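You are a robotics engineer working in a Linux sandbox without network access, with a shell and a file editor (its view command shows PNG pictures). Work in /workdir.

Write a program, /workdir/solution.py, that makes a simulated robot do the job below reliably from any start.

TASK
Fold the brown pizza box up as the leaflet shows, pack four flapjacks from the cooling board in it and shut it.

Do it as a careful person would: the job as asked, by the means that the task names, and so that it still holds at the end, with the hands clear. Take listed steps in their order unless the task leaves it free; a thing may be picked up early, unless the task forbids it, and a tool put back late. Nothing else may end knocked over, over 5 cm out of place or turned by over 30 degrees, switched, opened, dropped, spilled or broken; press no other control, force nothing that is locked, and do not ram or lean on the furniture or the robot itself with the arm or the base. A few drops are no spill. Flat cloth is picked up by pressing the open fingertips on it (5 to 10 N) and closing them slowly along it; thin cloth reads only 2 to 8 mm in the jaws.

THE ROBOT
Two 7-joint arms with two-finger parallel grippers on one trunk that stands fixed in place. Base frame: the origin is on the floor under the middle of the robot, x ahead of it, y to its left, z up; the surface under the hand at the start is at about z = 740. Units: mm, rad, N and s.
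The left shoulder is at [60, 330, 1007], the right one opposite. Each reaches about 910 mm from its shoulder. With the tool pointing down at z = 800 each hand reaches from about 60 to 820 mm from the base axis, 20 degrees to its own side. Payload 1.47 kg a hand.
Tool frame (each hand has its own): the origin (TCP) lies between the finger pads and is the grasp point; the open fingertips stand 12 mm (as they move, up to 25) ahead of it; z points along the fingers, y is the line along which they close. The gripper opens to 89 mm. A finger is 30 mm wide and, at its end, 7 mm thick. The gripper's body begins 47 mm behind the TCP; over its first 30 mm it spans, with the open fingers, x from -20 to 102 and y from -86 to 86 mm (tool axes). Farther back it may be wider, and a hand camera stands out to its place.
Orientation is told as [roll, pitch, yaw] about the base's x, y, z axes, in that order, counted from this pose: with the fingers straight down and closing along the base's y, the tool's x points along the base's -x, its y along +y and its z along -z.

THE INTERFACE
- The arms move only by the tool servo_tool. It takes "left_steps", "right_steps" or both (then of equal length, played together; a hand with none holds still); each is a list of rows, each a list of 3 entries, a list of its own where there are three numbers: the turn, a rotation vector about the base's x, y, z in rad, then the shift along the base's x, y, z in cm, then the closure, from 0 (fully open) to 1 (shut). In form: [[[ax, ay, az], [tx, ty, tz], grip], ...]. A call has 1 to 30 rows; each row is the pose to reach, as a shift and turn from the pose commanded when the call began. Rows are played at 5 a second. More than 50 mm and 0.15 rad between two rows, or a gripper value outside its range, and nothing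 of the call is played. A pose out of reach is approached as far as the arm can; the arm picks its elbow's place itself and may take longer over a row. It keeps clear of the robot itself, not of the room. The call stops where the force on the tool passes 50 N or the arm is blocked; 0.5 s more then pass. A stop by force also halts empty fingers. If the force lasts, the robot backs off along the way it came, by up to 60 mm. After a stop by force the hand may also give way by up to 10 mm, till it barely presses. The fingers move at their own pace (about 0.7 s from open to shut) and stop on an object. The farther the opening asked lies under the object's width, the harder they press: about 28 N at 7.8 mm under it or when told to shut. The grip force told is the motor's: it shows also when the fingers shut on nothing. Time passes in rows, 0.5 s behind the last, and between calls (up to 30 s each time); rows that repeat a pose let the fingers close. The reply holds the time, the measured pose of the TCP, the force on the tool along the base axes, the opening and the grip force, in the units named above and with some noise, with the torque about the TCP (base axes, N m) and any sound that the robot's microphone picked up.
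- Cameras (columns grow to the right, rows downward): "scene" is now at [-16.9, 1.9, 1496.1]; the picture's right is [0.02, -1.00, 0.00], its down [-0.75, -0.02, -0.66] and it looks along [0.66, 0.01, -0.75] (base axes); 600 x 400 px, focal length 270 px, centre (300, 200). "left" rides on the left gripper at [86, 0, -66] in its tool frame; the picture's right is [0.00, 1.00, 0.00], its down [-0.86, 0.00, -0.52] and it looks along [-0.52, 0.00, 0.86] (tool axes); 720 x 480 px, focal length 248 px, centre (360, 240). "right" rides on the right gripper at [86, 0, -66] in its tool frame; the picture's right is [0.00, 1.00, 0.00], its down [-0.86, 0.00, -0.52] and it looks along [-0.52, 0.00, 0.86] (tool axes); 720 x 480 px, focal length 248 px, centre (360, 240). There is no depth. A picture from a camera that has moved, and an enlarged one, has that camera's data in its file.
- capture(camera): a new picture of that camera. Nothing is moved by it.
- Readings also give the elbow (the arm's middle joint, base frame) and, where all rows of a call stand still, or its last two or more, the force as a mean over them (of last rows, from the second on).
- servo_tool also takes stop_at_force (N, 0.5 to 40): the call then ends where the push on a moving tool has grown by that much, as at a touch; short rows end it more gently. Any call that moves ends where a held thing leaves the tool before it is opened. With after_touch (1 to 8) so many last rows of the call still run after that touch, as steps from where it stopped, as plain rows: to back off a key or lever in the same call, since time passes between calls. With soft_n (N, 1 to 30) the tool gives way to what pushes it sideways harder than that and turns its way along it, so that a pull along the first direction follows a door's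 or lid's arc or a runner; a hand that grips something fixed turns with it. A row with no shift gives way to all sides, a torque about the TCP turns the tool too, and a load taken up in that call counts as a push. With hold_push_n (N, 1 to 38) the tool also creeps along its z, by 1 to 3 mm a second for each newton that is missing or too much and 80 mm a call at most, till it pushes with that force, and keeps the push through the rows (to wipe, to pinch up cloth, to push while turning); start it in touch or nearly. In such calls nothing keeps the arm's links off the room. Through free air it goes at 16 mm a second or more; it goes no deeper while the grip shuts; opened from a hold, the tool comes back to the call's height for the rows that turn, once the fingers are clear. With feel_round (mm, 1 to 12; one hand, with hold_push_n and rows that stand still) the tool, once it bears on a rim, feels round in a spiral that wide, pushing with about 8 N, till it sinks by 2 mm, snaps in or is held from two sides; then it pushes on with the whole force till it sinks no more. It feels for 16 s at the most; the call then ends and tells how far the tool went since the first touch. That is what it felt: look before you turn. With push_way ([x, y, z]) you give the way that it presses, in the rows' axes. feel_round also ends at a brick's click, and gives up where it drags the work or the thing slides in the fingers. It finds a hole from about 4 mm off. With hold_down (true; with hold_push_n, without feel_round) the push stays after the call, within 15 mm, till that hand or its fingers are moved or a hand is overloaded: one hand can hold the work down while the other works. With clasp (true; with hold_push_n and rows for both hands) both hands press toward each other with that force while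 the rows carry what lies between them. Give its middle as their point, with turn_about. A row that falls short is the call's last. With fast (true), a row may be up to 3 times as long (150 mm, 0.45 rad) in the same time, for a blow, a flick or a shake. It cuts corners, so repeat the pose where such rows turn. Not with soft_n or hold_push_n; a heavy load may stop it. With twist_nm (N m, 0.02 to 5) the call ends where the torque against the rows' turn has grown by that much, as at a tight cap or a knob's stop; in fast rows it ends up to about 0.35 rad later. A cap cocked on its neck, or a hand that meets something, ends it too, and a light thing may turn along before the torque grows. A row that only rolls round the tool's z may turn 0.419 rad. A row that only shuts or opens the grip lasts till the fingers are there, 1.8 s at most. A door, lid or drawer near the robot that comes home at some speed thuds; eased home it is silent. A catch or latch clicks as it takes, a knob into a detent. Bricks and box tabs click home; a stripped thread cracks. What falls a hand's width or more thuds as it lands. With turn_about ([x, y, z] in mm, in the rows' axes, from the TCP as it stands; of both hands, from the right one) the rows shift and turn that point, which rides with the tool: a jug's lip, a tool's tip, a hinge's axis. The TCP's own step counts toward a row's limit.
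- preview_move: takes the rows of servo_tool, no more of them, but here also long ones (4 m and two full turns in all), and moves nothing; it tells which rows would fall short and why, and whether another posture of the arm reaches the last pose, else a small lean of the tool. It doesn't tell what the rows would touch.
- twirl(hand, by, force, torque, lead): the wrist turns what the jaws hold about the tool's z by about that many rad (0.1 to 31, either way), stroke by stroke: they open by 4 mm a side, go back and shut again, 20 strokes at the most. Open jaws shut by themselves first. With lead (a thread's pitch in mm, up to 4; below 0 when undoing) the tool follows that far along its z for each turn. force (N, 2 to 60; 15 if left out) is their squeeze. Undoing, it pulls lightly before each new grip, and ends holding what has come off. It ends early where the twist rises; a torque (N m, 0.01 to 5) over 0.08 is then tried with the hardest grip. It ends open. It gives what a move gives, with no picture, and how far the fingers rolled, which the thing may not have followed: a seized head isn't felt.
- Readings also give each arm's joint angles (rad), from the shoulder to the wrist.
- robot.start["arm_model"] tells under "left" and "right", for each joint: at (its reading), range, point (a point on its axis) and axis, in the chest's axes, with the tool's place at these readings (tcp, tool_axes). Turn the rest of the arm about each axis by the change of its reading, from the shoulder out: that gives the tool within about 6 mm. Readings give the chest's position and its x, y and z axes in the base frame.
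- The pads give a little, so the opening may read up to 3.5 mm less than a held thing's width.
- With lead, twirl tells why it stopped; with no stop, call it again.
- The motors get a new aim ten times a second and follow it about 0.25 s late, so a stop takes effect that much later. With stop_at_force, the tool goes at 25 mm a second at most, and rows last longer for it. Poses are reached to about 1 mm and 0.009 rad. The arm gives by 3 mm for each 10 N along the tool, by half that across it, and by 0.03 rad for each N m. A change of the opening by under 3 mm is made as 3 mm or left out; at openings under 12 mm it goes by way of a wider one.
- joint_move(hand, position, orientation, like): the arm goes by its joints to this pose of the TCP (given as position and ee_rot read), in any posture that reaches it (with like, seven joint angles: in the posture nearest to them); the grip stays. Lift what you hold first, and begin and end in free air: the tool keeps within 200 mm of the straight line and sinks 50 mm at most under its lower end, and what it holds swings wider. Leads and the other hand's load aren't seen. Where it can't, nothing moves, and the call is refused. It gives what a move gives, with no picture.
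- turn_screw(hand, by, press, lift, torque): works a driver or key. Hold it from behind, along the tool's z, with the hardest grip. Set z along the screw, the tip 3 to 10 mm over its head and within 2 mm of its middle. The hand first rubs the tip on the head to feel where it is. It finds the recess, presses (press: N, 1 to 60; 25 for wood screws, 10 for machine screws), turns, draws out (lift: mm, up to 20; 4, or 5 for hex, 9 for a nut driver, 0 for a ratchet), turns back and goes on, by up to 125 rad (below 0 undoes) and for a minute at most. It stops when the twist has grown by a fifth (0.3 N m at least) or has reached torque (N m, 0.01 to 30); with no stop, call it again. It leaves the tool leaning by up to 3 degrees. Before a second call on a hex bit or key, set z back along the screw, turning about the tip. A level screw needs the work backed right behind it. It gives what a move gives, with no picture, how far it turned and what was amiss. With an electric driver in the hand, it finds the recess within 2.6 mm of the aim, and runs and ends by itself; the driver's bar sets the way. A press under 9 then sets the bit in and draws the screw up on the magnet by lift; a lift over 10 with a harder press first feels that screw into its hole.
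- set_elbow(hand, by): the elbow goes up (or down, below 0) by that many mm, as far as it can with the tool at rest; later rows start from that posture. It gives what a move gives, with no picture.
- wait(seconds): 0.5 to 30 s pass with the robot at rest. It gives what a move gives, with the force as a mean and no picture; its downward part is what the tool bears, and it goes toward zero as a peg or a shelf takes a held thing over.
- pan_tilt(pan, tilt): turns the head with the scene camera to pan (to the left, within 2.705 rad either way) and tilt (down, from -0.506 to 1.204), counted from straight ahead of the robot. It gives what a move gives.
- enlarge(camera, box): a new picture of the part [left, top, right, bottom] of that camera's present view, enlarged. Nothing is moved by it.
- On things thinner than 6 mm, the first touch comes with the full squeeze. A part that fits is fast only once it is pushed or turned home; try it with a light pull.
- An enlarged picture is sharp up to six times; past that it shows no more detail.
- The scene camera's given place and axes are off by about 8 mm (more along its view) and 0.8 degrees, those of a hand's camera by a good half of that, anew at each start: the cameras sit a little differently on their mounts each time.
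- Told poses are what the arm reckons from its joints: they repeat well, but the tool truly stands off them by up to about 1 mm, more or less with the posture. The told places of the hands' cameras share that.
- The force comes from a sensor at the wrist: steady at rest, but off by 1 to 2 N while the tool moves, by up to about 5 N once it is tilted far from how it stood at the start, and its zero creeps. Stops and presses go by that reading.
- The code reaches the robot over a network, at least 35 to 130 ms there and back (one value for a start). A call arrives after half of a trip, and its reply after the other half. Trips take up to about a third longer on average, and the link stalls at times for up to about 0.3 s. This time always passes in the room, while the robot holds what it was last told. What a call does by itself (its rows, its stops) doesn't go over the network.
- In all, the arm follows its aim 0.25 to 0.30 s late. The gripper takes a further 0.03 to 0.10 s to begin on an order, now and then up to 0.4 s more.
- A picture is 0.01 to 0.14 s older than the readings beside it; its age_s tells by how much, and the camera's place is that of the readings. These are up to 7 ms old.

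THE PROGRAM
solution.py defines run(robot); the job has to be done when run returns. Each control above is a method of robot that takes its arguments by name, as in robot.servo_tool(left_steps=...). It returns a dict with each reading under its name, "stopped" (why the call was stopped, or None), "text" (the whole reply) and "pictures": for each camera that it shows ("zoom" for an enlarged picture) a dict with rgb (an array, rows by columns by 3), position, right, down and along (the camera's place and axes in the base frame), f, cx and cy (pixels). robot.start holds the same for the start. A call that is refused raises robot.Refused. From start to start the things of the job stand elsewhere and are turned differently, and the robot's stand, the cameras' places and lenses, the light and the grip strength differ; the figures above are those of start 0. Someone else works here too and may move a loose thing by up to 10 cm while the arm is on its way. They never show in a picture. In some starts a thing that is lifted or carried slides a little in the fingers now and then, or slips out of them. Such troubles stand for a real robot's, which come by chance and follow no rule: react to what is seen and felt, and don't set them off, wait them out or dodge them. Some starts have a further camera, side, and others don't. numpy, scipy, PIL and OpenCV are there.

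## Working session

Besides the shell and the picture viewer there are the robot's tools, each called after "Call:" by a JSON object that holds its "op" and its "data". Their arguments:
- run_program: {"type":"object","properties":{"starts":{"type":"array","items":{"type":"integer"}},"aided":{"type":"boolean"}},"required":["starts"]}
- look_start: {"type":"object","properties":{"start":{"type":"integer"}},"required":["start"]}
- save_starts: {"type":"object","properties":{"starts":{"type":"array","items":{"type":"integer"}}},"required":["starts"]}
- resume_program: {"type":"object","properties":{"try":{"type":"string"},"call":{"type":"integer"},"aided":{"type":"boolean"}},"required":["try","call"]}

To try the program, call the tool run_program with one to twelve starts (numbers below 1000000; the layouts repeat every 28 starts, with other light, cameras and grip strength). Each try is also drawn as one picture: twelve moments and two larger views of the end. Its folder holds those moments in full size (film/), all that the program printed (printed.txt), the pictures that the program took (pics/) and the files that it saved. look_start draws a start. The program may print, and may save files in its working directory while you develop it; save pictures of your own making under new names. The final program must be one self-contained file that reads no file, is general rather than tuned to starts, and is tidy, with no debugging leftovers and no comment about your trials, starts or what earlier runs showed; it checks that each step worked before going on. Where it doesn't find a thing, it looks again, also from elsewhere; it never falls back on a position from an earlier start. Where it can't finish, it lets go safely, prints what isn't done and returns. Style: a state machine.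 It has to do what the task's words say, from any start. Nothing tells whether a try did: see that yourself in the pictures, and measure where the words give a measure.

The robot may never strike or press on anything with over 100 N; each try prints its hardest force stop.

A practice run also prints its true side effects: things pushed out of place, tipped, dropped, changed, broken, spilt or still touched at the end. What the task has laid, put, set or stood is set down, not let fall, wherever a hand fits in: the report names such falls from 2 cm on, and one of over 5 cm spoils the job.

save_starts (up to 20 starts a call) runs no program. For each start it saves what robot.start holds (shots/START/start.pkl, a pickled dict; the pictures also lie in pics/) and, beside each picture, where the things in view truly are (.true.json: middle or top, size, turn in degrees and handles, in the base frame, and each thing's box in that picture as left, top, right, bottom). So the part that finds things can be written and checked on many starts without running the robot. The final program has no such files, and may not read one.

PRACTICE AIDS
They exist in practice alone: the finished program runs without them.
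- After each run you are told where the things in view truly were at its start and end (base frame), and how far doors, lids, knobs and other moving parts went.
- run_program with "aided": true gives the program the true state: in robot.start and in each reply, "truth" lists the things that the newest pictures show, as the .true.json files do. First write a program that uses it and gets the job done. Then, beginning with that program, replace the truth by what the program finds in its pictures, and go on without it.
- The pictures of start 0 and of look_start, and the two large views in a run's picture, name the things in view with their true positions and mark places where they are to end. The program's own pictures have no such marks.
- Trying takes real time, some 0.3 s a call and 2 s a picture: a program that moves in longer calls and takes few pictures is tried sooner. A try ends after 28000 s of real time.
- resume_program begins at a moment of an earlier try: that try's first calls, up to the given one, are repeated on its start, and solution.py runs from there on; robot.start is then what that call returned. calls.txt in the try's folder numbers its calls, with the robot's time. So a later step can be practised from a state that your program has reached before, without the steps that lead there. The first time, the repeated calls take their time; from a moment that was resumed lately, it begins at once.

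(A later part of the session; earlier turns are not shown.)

View /workdir/pics/m.png

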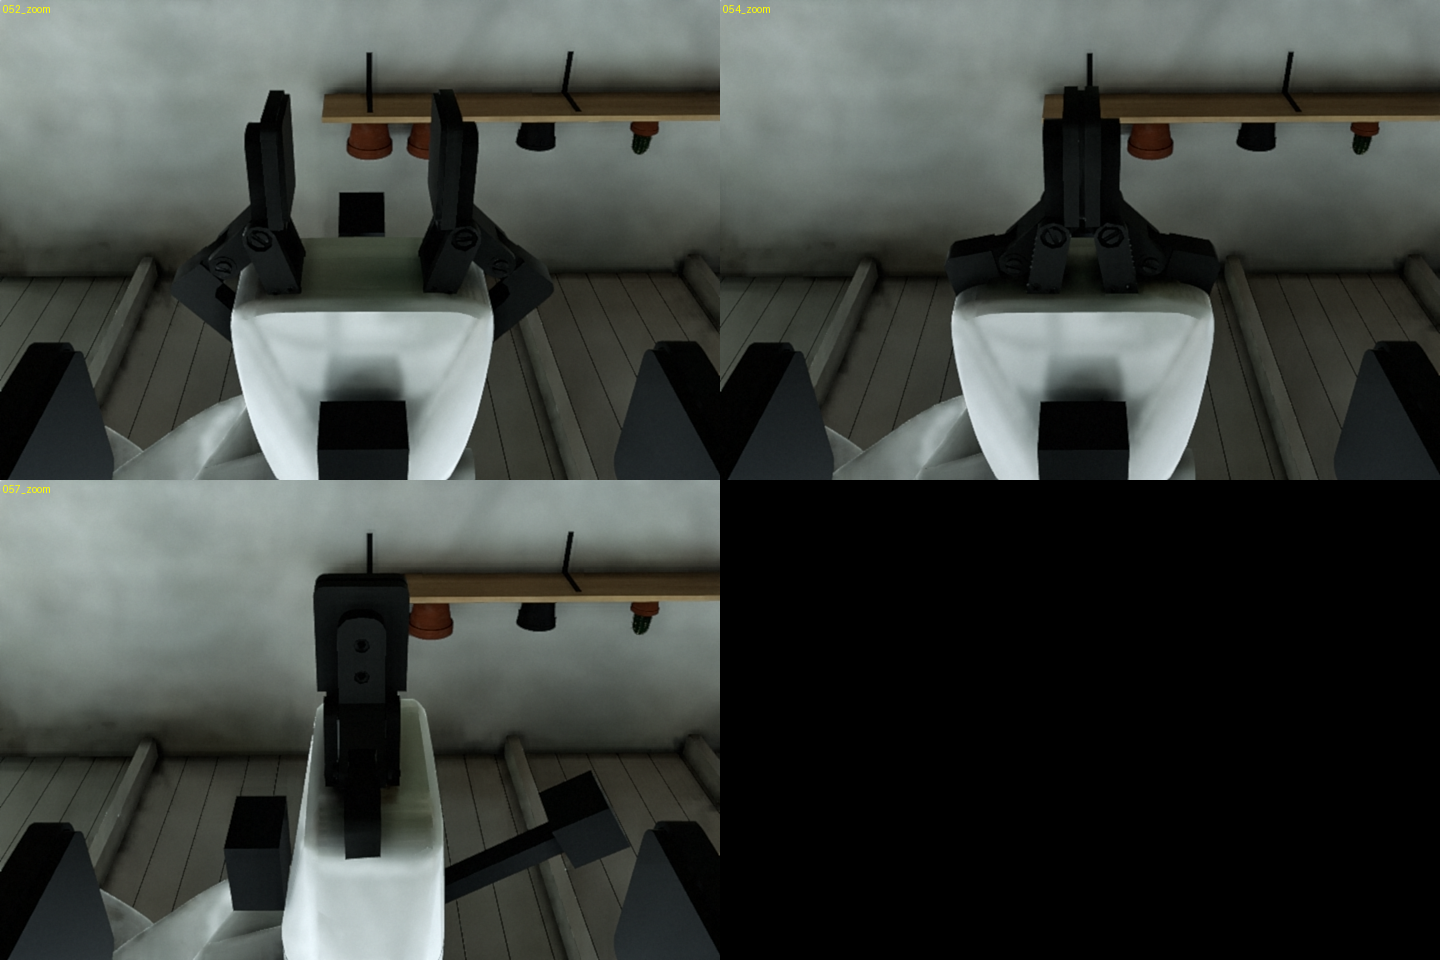

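```bash
cd /workdir; ls; cat dev/lib.py; cat dev/e2.py; cat mk.sh last.sh
```

```text
dev
geom.py
last.sh
log.txt
mk.sh
mont.py
ortho.py
pics
runs
shots
solution.py
start0
summ.py
topd.py
import json, math
import numpy as np
from scipy.spatial.transform import Rotation as Rot
R0 = np.diag([-1.0, 1.0, -1.0])
def rx(d): return Rot.from_euler('x', d, degrees=True).as_matrix()
def ry(d): return Rot.from_euler('y', d, degrees=True).as_matrix()
def rz(d): return Rot.from_euler('z', d, degrees=True).as_matrix()
def V(*a): return np.array(a, float)
def rotv(v): return Rot.from_rotvec(v).as_matrix()
def logr(R): return Rot.from_matrix(R).as_rotvec()
def gw(w): return float(np.clip(1 - w / 88.8, 0, 1))
np.set_printoptions(precision=1, suppress=True, linewidth=200)
class Bot:
    def __init__(s, robot):
        s.r = robot; s.last = robot.start
        s.cmd = {}
        for h in ('left', 'right'):
            p, R = s.meas(h)
            s.cmd[h] = [p, R, gw(s.last[h + '_width']) if s.last[h + '_width'] > 1.5 else 1.0]
        s.parts = {}
        s.note(s.last)
    def note(s, r):
        for t in r.get('truth') or []:
            if t['name'] != 'flapjack': s.parts[t['name'].replace('brown pizza box', '').strip() or 'box'] = dict(t, t=s.last['time_s'])
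    def meas(s, h):
        return np.array(s.last[h + '_position'], float), Rot.from_euler('xyz', s.last[h + '_ee_rot']).as_matrix() @ R0
    def F(s, h): return np.array(s.last[h + '_force'], float)
    def path(s, h, wps, v, w):
        p, R, g = s.cmd[h]; out = []
        for wp in wps:
            p1 = p if wp[0] is None else np.array(wp[0], float)
            R1 = R if len(wp) < 2 or wp[1] is None else wp[1]
            g1 = g if len(wp) < 3 or wp[2] is None else wp[2]
            rv = logr(R1 @ R.T)
            n = max(1, int(np.ceil(max(np.linalg.norm(p1 - p) / v, np.linalg.norm(rv) / w) - 1e-6)))
            for i in range(1, n + 1):
                out.append((p + (p1 - p) * i / n, rotv(rv * i / n) @ R, g1))
            p, R, g = p1, R1, g1
        return out
    def go(s, left=None, right=None, v=40, w=0.13, **kw):
        P = {h: s.path(h, x, v, w) for h, x in (('left', left), ('right', right)) if x}
        n = max(len(x) for x in P.values())
        for h in P: P[h] += [P[h][-1]] * (n - len(P[h]))
        for k in range(0, n, 30):
            a = {}
            for h in P:
                p, R, g = s.cmd[h]
                a[h + '_steps'] = [[logr(R1 @ R.T).tolist(), ((p1 - p) / 10).tolist(), float(g1)] for p1, R1, g1 in P[h][k:k + 30]]
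            s.last = s.r.servo_tool(**a, **kw)
            for h in P:
                s.cmd[h] = list(P[h][k:k + 30][-1])
                p, R = s.meas(h)
                if s.last['stopped'] or 'hold_push_n' in kw or 'soft_n' in kw:
                    s.cmd[h][0] = p
                    if s.last['stopped'] or 'soft_n' in kw: s.cmd[h][1] = R
                elif h + ' hand out of reach' in s.last['text']:
                    print('  off', h, p, s.cmd[h][0], s.extra())
                    s.cmd[h][0] = p; s.cmd[h][1] = R
            if s.last['stopped']:
                print('  stopped:', s.last['stopped'][11:70]); break
            e = s.extra()
            if e: print('  ', e)
        return s.last
    def extra(s):
        return ' | '.join(l for l in s.last['text'].split('\n') if not l.startswith(('time_s', 'left_', 'right_', 'chest', 'head pan', 'left joints', 'right joints')))
    def show(s, tag='', hands=('left', 'right')):
        print(tag, 't=%.1f' % s.last['time_s'], *[f"{h[0]}: p{s.meas(h)[0]} F{s.F(h)} w{s.last[h+'_width']}" for h in hands])
    def cap(s, cam):
        r = s.r.capture(camera=cam); s.note(r); return r['pictures'][cam]
    def zoom(s, cam, box):
        r = s.r.enlarge(camera=cam, box=[float(x) for x in box]); s.note(r); s.zr = r; return r['pictures']['zoom']
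def proj(c, P):
    d = np.asarray(P, float) - c['position']
    z = d @ c['along']
    return np.stack([c['cx'] + c['f'] * (d @ c['right']) / z, c['cy'] + c['f'] * (d @ c['down']) / z], -1)
def boxframe(b):
    t = b.parts['box']; R = rz(t['yaw']); c = V(t['centre'][0], t['centre'][1], 740)
    return (lambda x, y, z=0: c + R @ V(x, y, z)), R
class Arm:
    def __init__(s, m):
        s.q0 = np.array(m['at']); s.pt = np.array(m['point']); s.ax = np.array(m['axis'])
        s.ax /= np.linalg.norm(s.ax, axis=1)[:, None]
        s.lo, s.hi = np.array(m['range']).T
        s.tcp = np.array(m['tcp']); s.R = np.array(m['tool_axes']).T
    def fk(s, q):
        R = np.eye(3); t = V(0, 0, 1007); pts = []; axs = []
        Rs = Rot.from_rotvec(s.ax * (q - s.q0)[:, None]).as_matrix()
        for i in range(7):
            pts.append(R @ s.pt[i] + t); axs.append(R @ s.ax[i])
            t = t + R @ (s.pt[i] - Rs[i] @ s.pt[i]); R = R @ Rs[i]
        return R @ s.tcp + t, R @ s.R, np.array(pts), np.array(axs)
    def ik(s, p, R, q, pref=None, it=60):
        q = np.array(q, float)
        for k in range(it):
            pp, RR, pts, axs = s.fk(q)
            e = np.r_[(p - pp) / 300, logr(R @ RR.T)]
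            J = np.vstack([np.cross(axs, pp - pts).T / 300, axs.T])
            Ji = J.T @ np.linalg.inv(J @ J.T + 1e-3 * np.eye(6))
            dq = Ji @ e
            if pref is not None and k < it - 10:
                dq += (np.eye(7) - Ji @ J) @ (0.3 * V(1, 1, 1, 0, 0.5, 0, 0) * (pref - q))
            elif np.linalg.norm(e) < 1e-4: break
            q = q + dq * min(1, 0.4 / (np.abs(dq).max() + 1e-9))
            q[:6] = np.clip(q[:6], s.lo[:6], s.hi[:6])
        q[6] = (q[6] + np.pi) % (2 * np.pi) - np.pi
        return q, np.linalg.norm(e)
PREF = V(-0.6, 0.7, 1.2, 1.7, -0.6, 1.2, 0)
def tool(cam, lean_dir=0, lean=0):
    ax = V(-math.sin(math.radians(lean_dir)), math.cos(math.radians(lean_dir)), 0)
    return rotv(ax * math.radians(lean)) @ rz(cam - 180) @ R0
def jm(b, h, p, R):
    q, e = Arm(b.r.start['arm_model'][h] if 'arm_model' in b.r.start else ARM[h]).ik(p, R, PREF, PREF)
    b.last = b.r.joint_move(hand=h, position=list(map(float, p)), orientation=Rot.from_matrix(R @ R0.T).as_euler('xyz').tolist(), like=q.tolist())
    b.cmd[h][0], b.cmd[h][1] = np.array(p, float), R
    print('jm', h, np.round(q, 2).tolist(), round(e, 3), b.last[h + '_joint angles'], b.extra())
def ang(b, cam='scene', zoom=None):
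    b.seen = {}
    r = b.r.capture(camera=cam); b.note(r)
    s = ' '.join(f"{t['name'][16:]}={t['now']:.0f}" for t in r['truth'] if 'now' in t)
    t = b.parts['box']; print('   ', s, '| box', t['centre'], t['yaw'], t['tilt'])
    if zoom:
        c = r['pictures'][cam]; u = proj(c, V(*t['centre']) + V(0, 0, 20)); k = zoom
        b.zoom(cam, [u[0] - k, u[1] - k / 1.5, u[0] + k, u[1] + k / 1.5])
ARM = {'left': {'at': [0.64769, -0.39898, -0.27192, 2.13314, -0.10612, 1.39574, -2.72638], 'range': [[-3.05433, 3.05433], [-2.02458, 2.05949], [-3.05433, 3.05433], [-0.05236, 3.15905], [-3.05433, 3.05433], [-1.65806, 3.10669], [-3.05433, 3.05433]], 'point': [[60.0, 330.0, 0.0], [60.0, 330.0, 0.0], [-30.8, 398.7, 270.0], [14.9, 381.8, 289.6], [339.2, 248.0, 305.6], [339.2, 248.0, 305.6], [408.7, 217.4, 208.6]], 'axis': [[0.0, 0.0, -1.0], [0.6033, 0.7975, 0.0], [0.3098, -0.2343, -0.9215], [0.3837, 0.9176, -0.1044], [-0.9011, 0.3967, 0.1748], [0.4029, 0.9152, 0.0], [0.0007, -0.0003, 1.0]], 'slides': [False, False, False, False, False, False, False], 'tcp': [408.6, 217.5, 58.8], 'tool_axes': [[-1.0, -0.0006, 0.0007], [-0.0006, 1.0, 0.0003], [-0.0007, 0.0003, -1.0]]}, 'right': {'at': [1.45421, -0.32812, -0.89099, 2.10085, -0.26599, 1.2617, -2.46877], 'range': [[-3.05433, 3.05433], [-2.02458, 2.05949], [-3.05433, 3.05433], [-0.05236, 3.15905], [-3.05433, 3.05433], [-1.65806, 3.10669], [-3.05433, 3.05433]], 'point': [[60.0, -330.0, 0.0], [60.0, -330.0, 0.0], [49.0, -423.8, 277.4], [93.2, -397.5, 288.0], [378.9, -196.0, 255.2], [378.9, -196.0, 255.2], [438.4, -148.6, 158.2]], 'axis': [[0.0, 0.0, 1.0], [-0.9932, 0.1163, 0.0], [-0.0375, -0.3201, 0.9466], [-0.5387, 0.8043, 0.2507], [0.7451, 0.5937, -0.3038], [-0.6231, 0.7821, 0.0002], [0.0003, 0.0005, -1.0]], 'slides': [False, False, False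, False, False, False, False], 'tcp': [438.4, -148.5, 8.4], 'tool_axes': [[-1.0, 0.0002, -0.0003], [0.0002, 1.0, 0.0005], [0.0003, 0.0005, -1.0]]}}
import builtins
_LOG = open('log.txt', 'w')
def print(*a): builtins.print(*a, file=_LOG, flush=True)
def reach(w):
    return float(np.interp(w, [0, 18, 44.8, 70, 88.8], [24.5, 25.0, 23.4, 18.7, 12.4]))
def fing(p, R, w, side):
    """TCP that puts the inner tip edge of finger side (+-1 along tool y) at p."""
    return p - R @ V(0, side * w / 2, reach(w))
def angs(b, keys, cam='scene', zoom=None):
    r = b.r.capture(camera=cam); b.note(r); t = b.parts['box']
    seen = {x['name'][16:]: x['now'] for x in r['truth'] if 'now' in x}
    print('      ', {k: seen.get(k) for k in keys} if keys else seen, t['centre'], t['yaw'], t['tilt'])
    if zoom:
        c = r['pictures'][cam]; u = proj(c, V(*t['centre']) + V(0, 0, 20)); k = zoom
        b.zoom(cam, [u[0] - k, u[1] - k / 1.5, u[0] + k, u[1] + k / 1.5])
def hold(b, h, n):
    b.go(**{h: [(None,)] * 8}, hold_push_n=n, hold_down=True, push_way=[0, 0, -1])
    for k in range(2):
        F = b.F(h) * V(1, 1, 0)
        b.go(**{h: [(b.cmd[h][0] + F * 0.3,)] * 3}, hold_push_n=n, hold_down=True, push_way=[0, 0, -1]); b.show('hold', [h])
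def run(robot):
    b = Bot(robot)
    B, RB = boxframe(b)
    Rr = RB @ tool(90, 0, 4); Rl = RB @ tool(-90, -90, 20)
    jm(b, 'left', V(500, 100, 950), Rl)
    jm(b, 'right', V(500, -250, 950), Rr)
    tip = lambda p, R: p - R @ V(0, 0, 24.5)
    W = 70
    sd = np.sign((RB.T @ Rr)[0, 1])
    f = lambda x, z: fing(B(x, 35, z), Rr, W, sd)
    b.go(left=[(tip(B(0, -55, 60), Rl), Rl, 1), (tip(B(0, -55, 12), Rl), Rl, 1)], right=[(f(136, 60), Rr, gw(W)), (f(136, 8), Rr, gw(W))])
    b.go(left=[(tip(B(0, -55, 0), Rl), Rl, 1)], v=2, stop_at_force=4); b.show('left touch')
    hold(b, 'left', 32)
    b.go(right=[(f(134, -5),)], v=2, stop_at_force=3); b.show('right touch')
    z0 = b.meas('right')[0][2] - f(0, 0)[2]
    def sh(t):
        print(t, RB.T @ (b.meas('right')[0] - f(0, 0)), 'F', RB.T @ b.F('right'), 'L', RB.T @ b.F('left'), np.round(logr(b.meas('right')[1] @ Rr.T) * 57.3, 1))
    K = ('right side',)
    for x in (128, 122, 117):
        b.go(right=[(f(x, z0 - 1),)], v=1); sh(x)
    angs(b, K)
    for th in (5, 10, 15, 20, 25, 30, 40, 50):
        t = math.radians(th); r = 48.5 - 11
        b.go(right=[(f(79.5 + r * math.cos(t) - 2 * math.sin(t), z0 - 1 + (r + 4) * math.sin(t) + 2 * min(1, th / 10)),)], v=2); sh(th)
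        angs(b, K)
    b.go(right=[(f(135, 30),), (f(135, 5),)], v=5); sh('back'); angs(b, K, zoom=70)
    for x, z in ((120, 8), (105, 20), (95, 28), (83, 28)):
        b.go(right=[(f(x, z),)], v=3); sh(x); angs(b, K)
    b.go(right=[(f(120, 28),)], v=5); sh('back'); angs(b, K)
    b.last = robot.wait(seconds=10); angs(b, K, zoom=70)
    for x in (70, 55, 45):
        b.go(right=[(f(x, 28),)], v=3); sh(x); angs(b, K, zoom=70)
        b.go(right=[(f(110, 28),)], v=5); sh('back'); angs(b, K)
    b.last = robot.wait(seconds=20); angs(b, K, zoom=70)
#!/bin/bash
cd /workdir; cat dev/lib.py "$@" > solution.py
#!/bin/bash
ls -d /workdir/runs/* | tail -${1:-1} | head -1
```

View /workdir/start0/pics/000_scene.png

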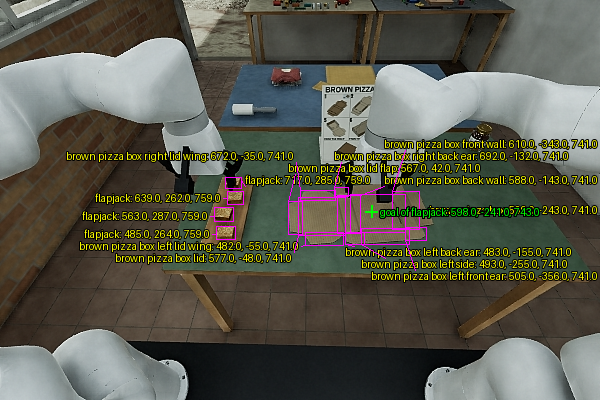

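```bash
cd /workdir; ls pics runs runs/012* ; cat summ.py; python3 summ.py | head -40; nproc; free -g
```

```text
pics:
leaf.png
m.png
o.png
scenes0.png
scenes1.png

runs:
003_start0
004_start0
005_start0
006_start2
007_start15
008_start15
009_start15
010_start15
011_start15
012_start15
013_start15
014_start15
015_start0

runs/012_start15:
calls.txt
film
film.png
log.txt
pics
printed.txt
solution.py
import json,glob,pickle,numpy as np
for s in range(28):
    th={}
    fl=[]
    for f in glob.glob(f'shots/{s}/pics/*.true.json'):
        for t in json.load(open(f))['things']:
            if t['name']=='flapjack':
                if t['centre'] not in [x['centre'] for x in fl]: fl.append(t)
            else: th[t['name']]=t
    d=pickle.load(open(f'shots/{s}/start.pkl','rb'))
    names=[n for n in th if not n.startswith('brown pizza box')]
    b=th.get('brown pizza box')
    l=th.get('brown pizza box lid')
    print(s,b['centre'],b['size'],b['yaw'],'lid',l and l['centre'],names,len(fl),[(f['centre'],f['yaw']) for f in fl],fl[0]['size'], d['chest position'])
0 [599.0, -243.0, 741.0] [163.0, 153.0, 3.0] 6.0 lid [577.0, -48.0, 741.0] [] 4 [([563.0, 287.0, 759.0], -95.0), ([717.0, 285.0, 759.0], -92.0), ([485.0, 264.0, 759.0], -88.0), ([639.0, 262.0, 759.0], -85.0)] [52.0, 42.0, 18.0] [0.2, -0.2, 1006.9]
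1 [607.0, -231.0, 741.0] [163.0, 153.0, 3.0] 143.0 lid [490.0, -388.0, 741.0] [] 4 [([776.0, 216.0, 759.0], 172.0), ([756.0, -15.0, 759.0], 167.0), ([747.0, 65.0, 759.0], 175.0), ([785.0, 136.0, 759.0], 165.0)] [52.0, 42.0, 18.0] [-0.2, -0.0, 1006.9]
2 [482.0, -66.0, 741.0] [163.0, 153.0, 3.0] -179.0 lid [484.0, -262.0, 741.0] [] 4 [([516.0, 267.0, 759.0], 104.0), ([596.0, 254.0, 759.0], 94.0), ([443.0, 232.0, 759.0], 97.0), ([669.0, 289.0, 759.0], 101.0)] [52.0, 42.0, 18.0] [0.1, 0.3, 1006.9]
3 [539.0, -63.0, 741.0] [163.0, 153.0, 3.0] 169.0 lid [503.0, -256.0, 741.0] [] 4 [([728.0, 210.0, 759.0], -92.0), ([882.0, 217.0, 759.0], -89.0), ([652.0, 183.0, 759.0], -85.0), ([806.0, 189.0, 759.0], -82.0)] [52.0, 42.0, 18.0] [-0.0, 0.1, 1006.9]
4 [646.0, -124.0, 741.0] [163.0, 153.0, 3.0] 140.0 lid [521.0, -276.0, 741.0] [] 4 [([572.0, 156.0, 759.0], -98.0), ([726.0, 146.0, 759.0], -95.0), ([494.0, 137.0, 759.0], -91.0), ([648.0, 127.0, 759.0], -88.0)] [52.0, 42.0, 18.0] [0.1, -0.0, 1007.1]
5 [623.0, -276.0, 741.0] [163.0, 153.0, 3.0] 158.0 lid [548.0, -457.0, 741.0] ['cooling board'] 4 [([682.0, 68.0, 759.0], -30.0), ([785.0, 276.0, 759.0], -34.0), ([703.0, 146.0, 759.0], -36.0), ([764.0, 198.0, 759.0], -26.0)] [52.0, 42.0, 18.0] [-0.1, -0.1, 1007.0]
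6 [524.0, -147.0, 741.0] [163.0, 153.0, 3.0] -168.0 lid None [] 4 [([707.0, 121.0, 759.0], -85.0), ([553.0, 125.0, 759.0], -89.0), ([630.0, 147.0, 759.0], -95.0), ([784.0, 143.0, 759.0], -93.0)] [52.0, 42.0, 18.0] [0.0, -0.2, 1007.1]
7 [474.0, -252.0, 741.0] [163.0, 153.0, 3.0] -137.0 lid None ['cooling board'] 4 [([606.0, 12.0, 759.0], 151.0), ([677.0, 148.0, 759.0], 149.0), ([691.0, 228.0, 759.0], 155.0), ([620.0, 91.0, 759.0], 159.0)] [52.0, 42.0, 18.0] [0.0, 0.0, 1007.2]
8 [567.0, -76.0, 741.0] [163.0, 153.0, 3.0] 142.0 lid [447.0, -232.0, 741.0] ['cooling board'] 4 [([707.0, 151.0, 759.0], -134.0), ([594.0, 255.0, 759.0], -136.0), ([634.0, 185.0, 759.0], -126.0), ([521.0, 289.0, 759.0], -130.0)] [52.0, 42.0, 18.0] [0.1, -0.1, 1007.1]
9 [573.0, 17.0, 741.0] [163.0, 153.0, 3.0] -173.0 lid [597.0, -178.0, 741.0] [] 4 [([697.0, 242.0, 759.0], -115.0), ([775.0, 223.0, 759.0], -122.0), ([643.0, 302.0, 759.0], -125.0), ([565.0, 321.0, 759.0], -118.0)] [52.0, 42.0, 18.0] [-0.0, -0.1, 1007.1]
10 [537.0, -81.0, 741.0] [163.0, 153.0, 3.0] 156.0 lid [457.0, -260.0, 741.0] ['cooling board'] 4 [([480.0, 200.0, 759.0], -41.0), ([586.0, 311.0, 759.0], -38.0), ([622.0, 383.0, 759.0], -45.0), ([516.0, 272.0, 759.0], -48.0)] [52.0, 42.0, 18.0] [0.1, 0.1, 1007.0]
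11 [484.0, -180.0, 741.0] [163.0, 153.0, 3.0] -138.0 lid None [] 4 [([633.0, 208.0, 759.0], 108.0), ([416.0, 124.0, 759.0], 104.0), ([565.0, 164.0, 759.0], 101.0), ([484.0, 167.0, 759.0], 111.0)] [52.0, 42.0, 18.0] [-0.1, 0.0, 1007.1]
12 [549.0, -170.0, 741.0] [163.0, 153.0, 3.0] 101.0 lid [357.0, -208.0, 741.0] ['cooling board'] 4 [([576.0, 151.0, 759.0], 177.0), ([560.0, 383.0, 759.0], -179.0), ([581.0, 305.0, 759.0], 174.0), ([554.0, 229.0, 759.0], -176.0)] [52.0, 42.0, 18.0] [0.0, 0.3, 1007.0]
13 [634.0, -69.0, 741.0] [163.0, 153.0, 3.0] 115.0 lid [457.0, -153.0, 741.0] ['cooling board'] 4 [([577.0, 316.0, 759.0], -15.0), ([527.0, 252.0, 759.0], -25.0), ([581.0, 396.0, 759.0], -22.0), ([522.0, 172.0, 759.0], -18.0)] [52.0, 42.0, 18.0] [-0.2, 0.0, 1006.9]
14 [593.0, -144.0, 741.0] [163.0, 153.0, 3.0] -169.0 lid None ['cooling board'] 4 [([492.0, 199.0, 759.0], -35.0), ([553.0, 253.0, 759.0], -25.0), ([572.0, 331.0, 759.0], -33.0), ([473.0, 121.0, 759.0], -29.0)] [52.0, 42.0, 18.0] [-0.0, -0.1, 1007.0]
15 [583.0, -182.0, 741.0] [163.0, 153.0, 3.0] 177.0 lid [573.0, -379.0, 741.0] ['cooling board'] 4 [([599.0, 164.0, 759.0], 126.0), ([733.0, 242.0, 759.0], 123.0), ([545.0, 105.0, 759.0], 119.0), ([678.0, 182.0, 759.0], 116.0)] [52.0, 42.0, 18.0] [-0.0, 0.2, 1006.9]
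16 [630.0, -126.0, 741.0] [163.0, 153.0, 3.0] 159.0 lid [559.0, -310.0, 741.0] [] 4 [([720.0, 334.0, 759.0], -173.0), ([731.0, 180.0, 759.0], -170.0), ([749.0, 259.0, 759.0], -180.0), ([761.0, 105.0, 759.0], -177.0)] [52.0, 42.0, 18.0] [0.1, 0.0, 1007.0]
17 [653.0, -151.0, 741.0] [163.0, 153.0, 3.0] 6.0 lid [633.0, 45.0, 741.0] [] 4 [([612.0, 266.0, 759.0], -100.0), ([763.0, 233.0, 759.0], -96.0), ([692.0, 273.0, 759.0], -106.0), ([843.0, 240.0, 759.0], -104.0)] [52.0, 42.0, 18.0] [0.2, -0.1, 1007.0]
18 [620.0, 19.0, 741.0] [163.0, 153.0, 3.0] 176.0 lid [607.0, -177.0, 741.0] ['cooling board'] 4 [([803.0, 283.0, 759.0], -121.0), ([724.0, 301.0, 759.0], -114.0), ([590.0, 377.0, 759.0], -117.0), ([669.0, 360.0, 759.0], -124.0)] [52.0, 42.0, 18.0] [0.0, 0.0, 1007.0]
19 [648.0, -78.0, 741.0] [163.0, 153.0, 3.0] -168.0 lid [688.0, -270.0, 741.0] ['cooling board'] 4 [([723.0, 179.0, 759.0], -88.0), ([648.0, 208.0, 759.0], -98.0), ([801.0, 197.0, 759.0], -96.0), ([569.0, 190.0, 759.0], -92.0)] [52.0, 42.0, 18.0] [0.0, -0.1, 1006.9]
20 [647.0, -210.0, 741.0] [163.0, 153.0, 3.0] 131.0 lid [500.0, -339.0, 741.0] [] 4 [([686.0, 288.0, 759.0], 148.0), ([574.0, 85.0, 759.0], 144.0), ([662.0, 211.0, 759.0], 141.0), ([598.0, 162.0, 759.0], 151.0)] [52.0, 42.0, 18.0] [-0.1, 0.1, 1007.0]
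21 [637.0, -43.0, 741.0] [163.0, 153.0, 3.0] 139.0 lid [509.0, -191.0, 741.0] [] 4 [([691.0, 245.0, 759.0], -105.0), ([628.0, 295.0, 759.0], -115.0), ([547.0, 301.0, 759.0], -108.0), ([772.0, 240.0, 759.0], -113.0)] [52.0, 42.0, 18.0] [-0.1, -0.0, 1006.9]
22 [529.0, -339.0, 741.0] [163.0, 153.0, 3.0] 158.0 lid None ['cooling board'] 4 [([640.0, 88.0, 759.0], -109.0), ([580.0, 142.0, 759.0], -119.0), ([500.0, 153.0, 759.0], -112.0), ([720.0, 78.0, 759.0], -116.0)] [52.0, 42.0, 18.0] [0.1, -0.1, 1007.1]
23 [522.0, -46.0, 741.0] [163.0, 153.0, 3.0] 158.0 lid [450.0, -229.0, 741.0] ['cooling board'] 4 [([530.0, 231.0, 759.0], 105.0), ([682.0, 255.0, 759.0], 101.0), ([610.0, 220.0, 759.0], 95.0), ([457.0, 196.0, 759.0], 97.0)] [52.0, 42.0, 18.0] [0.0, -0.0, 1006.9]
24 [541.0, -69.0, 741.0] [163.0, 153.0, 3.0] 168.0 lid [500.0, -261.0, 741.0] [] 4 [([830.0, 349.0, 759.0], -75.0), ([763.0, 305.0, 759.0], -68.0), ([615.0, 262.0, 759.0], -71.0), ([682.0, 306.0, 759.0], -78.0)] [52.0, 42.0, 18.0] [0.1, -0.0, 1007.2]
25 [577.0, -100.0, 741.0] [163.0, 153.0, 3.0] 159.0 lid [505.0, -283.0, 741.0] ['cooling board'] 4 [([571.0, 300.0, 759.0], 87.0), ([491.0, 289.0, 759.0], 79.0), ([643.0, 264.0, 759.0], 77.0), ([723.0, 275.0, 759.0], 83.0)] [52.0, 42.0, 18.0] [-0.2, 0.0, 1006.8]
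26 [531.0, -179.0, 741.0] [163.0, 153.0, 3.0] -139.0 lid None ['cooling board'] 4 [([401.0, 276.0, 759.0], 40.0), ([571.0, 118.0, 759.0], 44.0), ([502.0, 160.0, 759.0], 37.0), ([470.0, 234.0, 759.0], 47.0)] [52.0, 42.0, 18.0] [-0.1, 0.1, 1007.0]
27 [561.0, -110.0, 741.0] [163.0, 153.0, 3.0] 154.0 lid [475.0, -287.0, 741.0] ['cooling board'] 4 [([452.0, 194.0, 759.0], -16.0), ([501.0, 421.0, 759.0], -20.0), ([500.0, 340.0, 759.0], -12.0), ([453.0, 275.0, 759.0], -22.0)] [52.0, 42.0, 18.0] [-0.1, 0.1, 1006.8]
2
               total        used        free      shared  buff/cache   available
Mem:               3           0           3           0           0           3
Swap:              0           0           0
```

```bash
cd /workdir; cat runs/012_start15/log.txt | head -100
```

```text
jm left [-1.06, 0.71, 1.63, 2.09, -0.49, 0.97, 2.29] 0.0 [-1.066, 0.679, 1.62, 2.096, -0.45, 0.956, 2.267] 
jm right [-0.69, -0.16, 0.84, 2.22, 0.13, 0.96, 1.71] 0.0 [-0.632, -0.147, 0.791, 2.22, 0.108, 0.963, 1.717] 
  stopped: row 6 (left hand): the force on the tool changed by as much
left touch t=15.6 l: p[ 586.3 -118.9  769.3] F[0.5 0.2 0.6] w0.0 r: p[ 478.6 -211.4  768.6] F[-0.3  0.1  0. ] w70.0
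hold t=19.0 l: p[ 588.2 -120.8  769. ] F[-2.8  2.9 31.2] w0.0
hold t=20.1 l: p[ 588.2 -120.7  769. ] F[-2.6  1.8 32. ] w0.0
  stopped: row 6 (right hand): the force on the tool changed by as muc
right touch t=21.9 l: p[ 588.2 -120.7  769. ] F[-2.8  1.8 31.8] w0.0 r: p[ 479.  -211.8  761.1] F[-0.6  0.1  0. ] w70.0
128 [128.2  -0.4  -0.3] F [ 1.2 -0.   2.3] L [ 2.7 -1.7 31.8] [-0.1  0.1  0.1]
122 [125.8  -0.6  -1.5] F [8.8 1.7 6.5] L [ 2.4 -1.5 31.6] [-0.1  0.9  0.4]
117 [124.1  -0.3  -2. ] F [13.3  2.   8.1] L [ 1.7 -1.  31.2] [-0.   1.5  0.3]
       {'right side': -0.0} [586.0, -185.0, 741.0] 177.0 0
5 [122.8   0.6  -0.4] F [ 9.   1.5 -0.1] L [ 0.5 -2.  31.5] [-0.1  1.   0.3]
       {'right side': 1.1} [588.0, -184.0, 742.0] 178.0 0
10 [122.3   0.6   4. ] F [ 9.2  3.1 -0.9] L [ 0.9 -2.3 31.8] [-0.2  0.9  0.4]
       {'right side': 6.4} [588.0, -184.0, 742.0] 178.0 0
15 [121.4   0.8   7.4] F [ 9.3  2.1 -1.8] L [ 0.7 -2.1 31.6] [-0.2  1.   0.4]
       {'right side': 10.7} [589.0, -185.0, 742.0] 178.0 0
20 [120.7   1.   10.4] F [ 9.4  3.1 -2.1] L [ 0.4 -2.1 31.5] [-0.2  1.   0.4]
       {'right side': 14.2} [589.0, -185.0, 742.0] 178.0 0
25 [119.2   1.   13.9] F [ 9.9  3.3 -1.5] L [ 0.1 -1.8 31.2] [-0.2  1.   0.5]
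       {'right side': 18.4} [589.0, -185.0, 742.0] 178.0 0
30 [117.1   0.8  18.3] F [10.7  3.7 -0.1] L [-0.  -1.8 30.9] [-0.2  1.2  0.5]
       {'right side': 24.1} [589.0, -185.0, 742.0] 178.0 0
40 [113.1   1.3  24.4] F [10.1  3.8  2. ] L [-0.2 -1.7 31.3] [-0.1  1.2  0.5]
       {'right side': 33.0} [589.0, -185.0, 741.0] 178.0 0
50 [107.3   1.   31.5] F [11.   4.1  4.5] L [-0.4 -1.4 30.9] [-0.2  1.3  0.5]
       {'right side': 43.8} [589.0, -185.0, 741.0] 178.0 0
back [135.1  -0.5   4.7] F [ 0.  -0.1  0.2] L [-0.2 -1.9 31.6] [0.  0.1 0. ]
       {'right side': 17.6} [589.0, -185.0, 742.0] 178.0 0
120 [120.5  -0.2   7.5] F [ 2.5  1.  -0.1] L [-0.4 -1.8 31.2] [0.  0.2 0.2]
       {'right side': 17.7} [589.0, -185.0, 742.0] 178.0 0
105 [110.4   0.3  18.6] F [13.1  3.2  5.4] L [-1.7 -1.4 30.5] [-0.1  1.2  0.8]
       {'right side': 34.6} [591.0, -184.0, 741.0] 179.0 0
95 [97.  -0.6 28.1] F [7.  0.7 3.5] L [-1.6 -1.5 30.7] [0.1 0.6 0.5]
       {'right side': 58.7} [591.0, -184.0, 741.0] 179.0 0
83 [84.2 -1.1 28.2] F [ 4.3 -0.4  2.1] L [-1.6 -1.6 30.6] [0.1 0.3 0.3]
       {'right side': 75.6} [591.0, -184.0, 741.0] 179.0 0
back [119.6  -0.4  27.2] F [ 0.5 -0.2  0.2] L [-1.6 -1.6 31.1] [ 0.1 -0.1  0.1]
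       {'right side': 36.0} [592.0, -184.0, 741.0] 179.0 0
       {'right side': 36.0} [591.0, -184.0, 741.0] 179.0 0
70 [70.2 -0.4 28.7] F [2.2 0.  1.9] L [-2.1 -2.8 31.8] [-0.2  0.3  0.3]
       {'right side': 98.2} [595.0, -183.0, 741.0] -179.0 0
back [109.9   0.2  27.5] F [0.3 0.1 0.1] L [-2.  -3.  31.7] [-0.3 -0.2  0.2]
       {'right side': 49.7} [595.0, -183.0, 741.0] -179.0 0
55 [57.3 -1.4 26.3] F [ 5.4 -0.7 -0.8] L [-2.3 -2.6 31.9] [-0.3  0.3  0.4]
       {'right side': 114.1} [595.0, -183.0, 741.0] -179.0 0
back [109.8  -0.1  27.5] F [ 0.2  0.  -0.2] L [-2.1 -2.6 31.7] [-0.3 -0.2  0.2]
       {'right side': 56.9} [595.0, -183.0, 742.0] -179.0 0
45 [46.4 -0.6 27.2] F [ 4.4 -0.4  0.3] L [-1.6 -3.3 32.4] [-0.3  0.2  0.3]
       {'right side': 130.3} [595.0, -183.0, 741.0] -179.0 0
back [109.6  -0.1  27.6] F [ 0.2  0.2 -0.1] L [-2.3 -2.6 31.7] [-0.3 -0.2  0.2]
       {'right side': 65.8} [595.0, -183.0, 741.0] -179.0 0
       {'right side': 65.8} [595.0, -183.0, 741.0] -179.0 0
```

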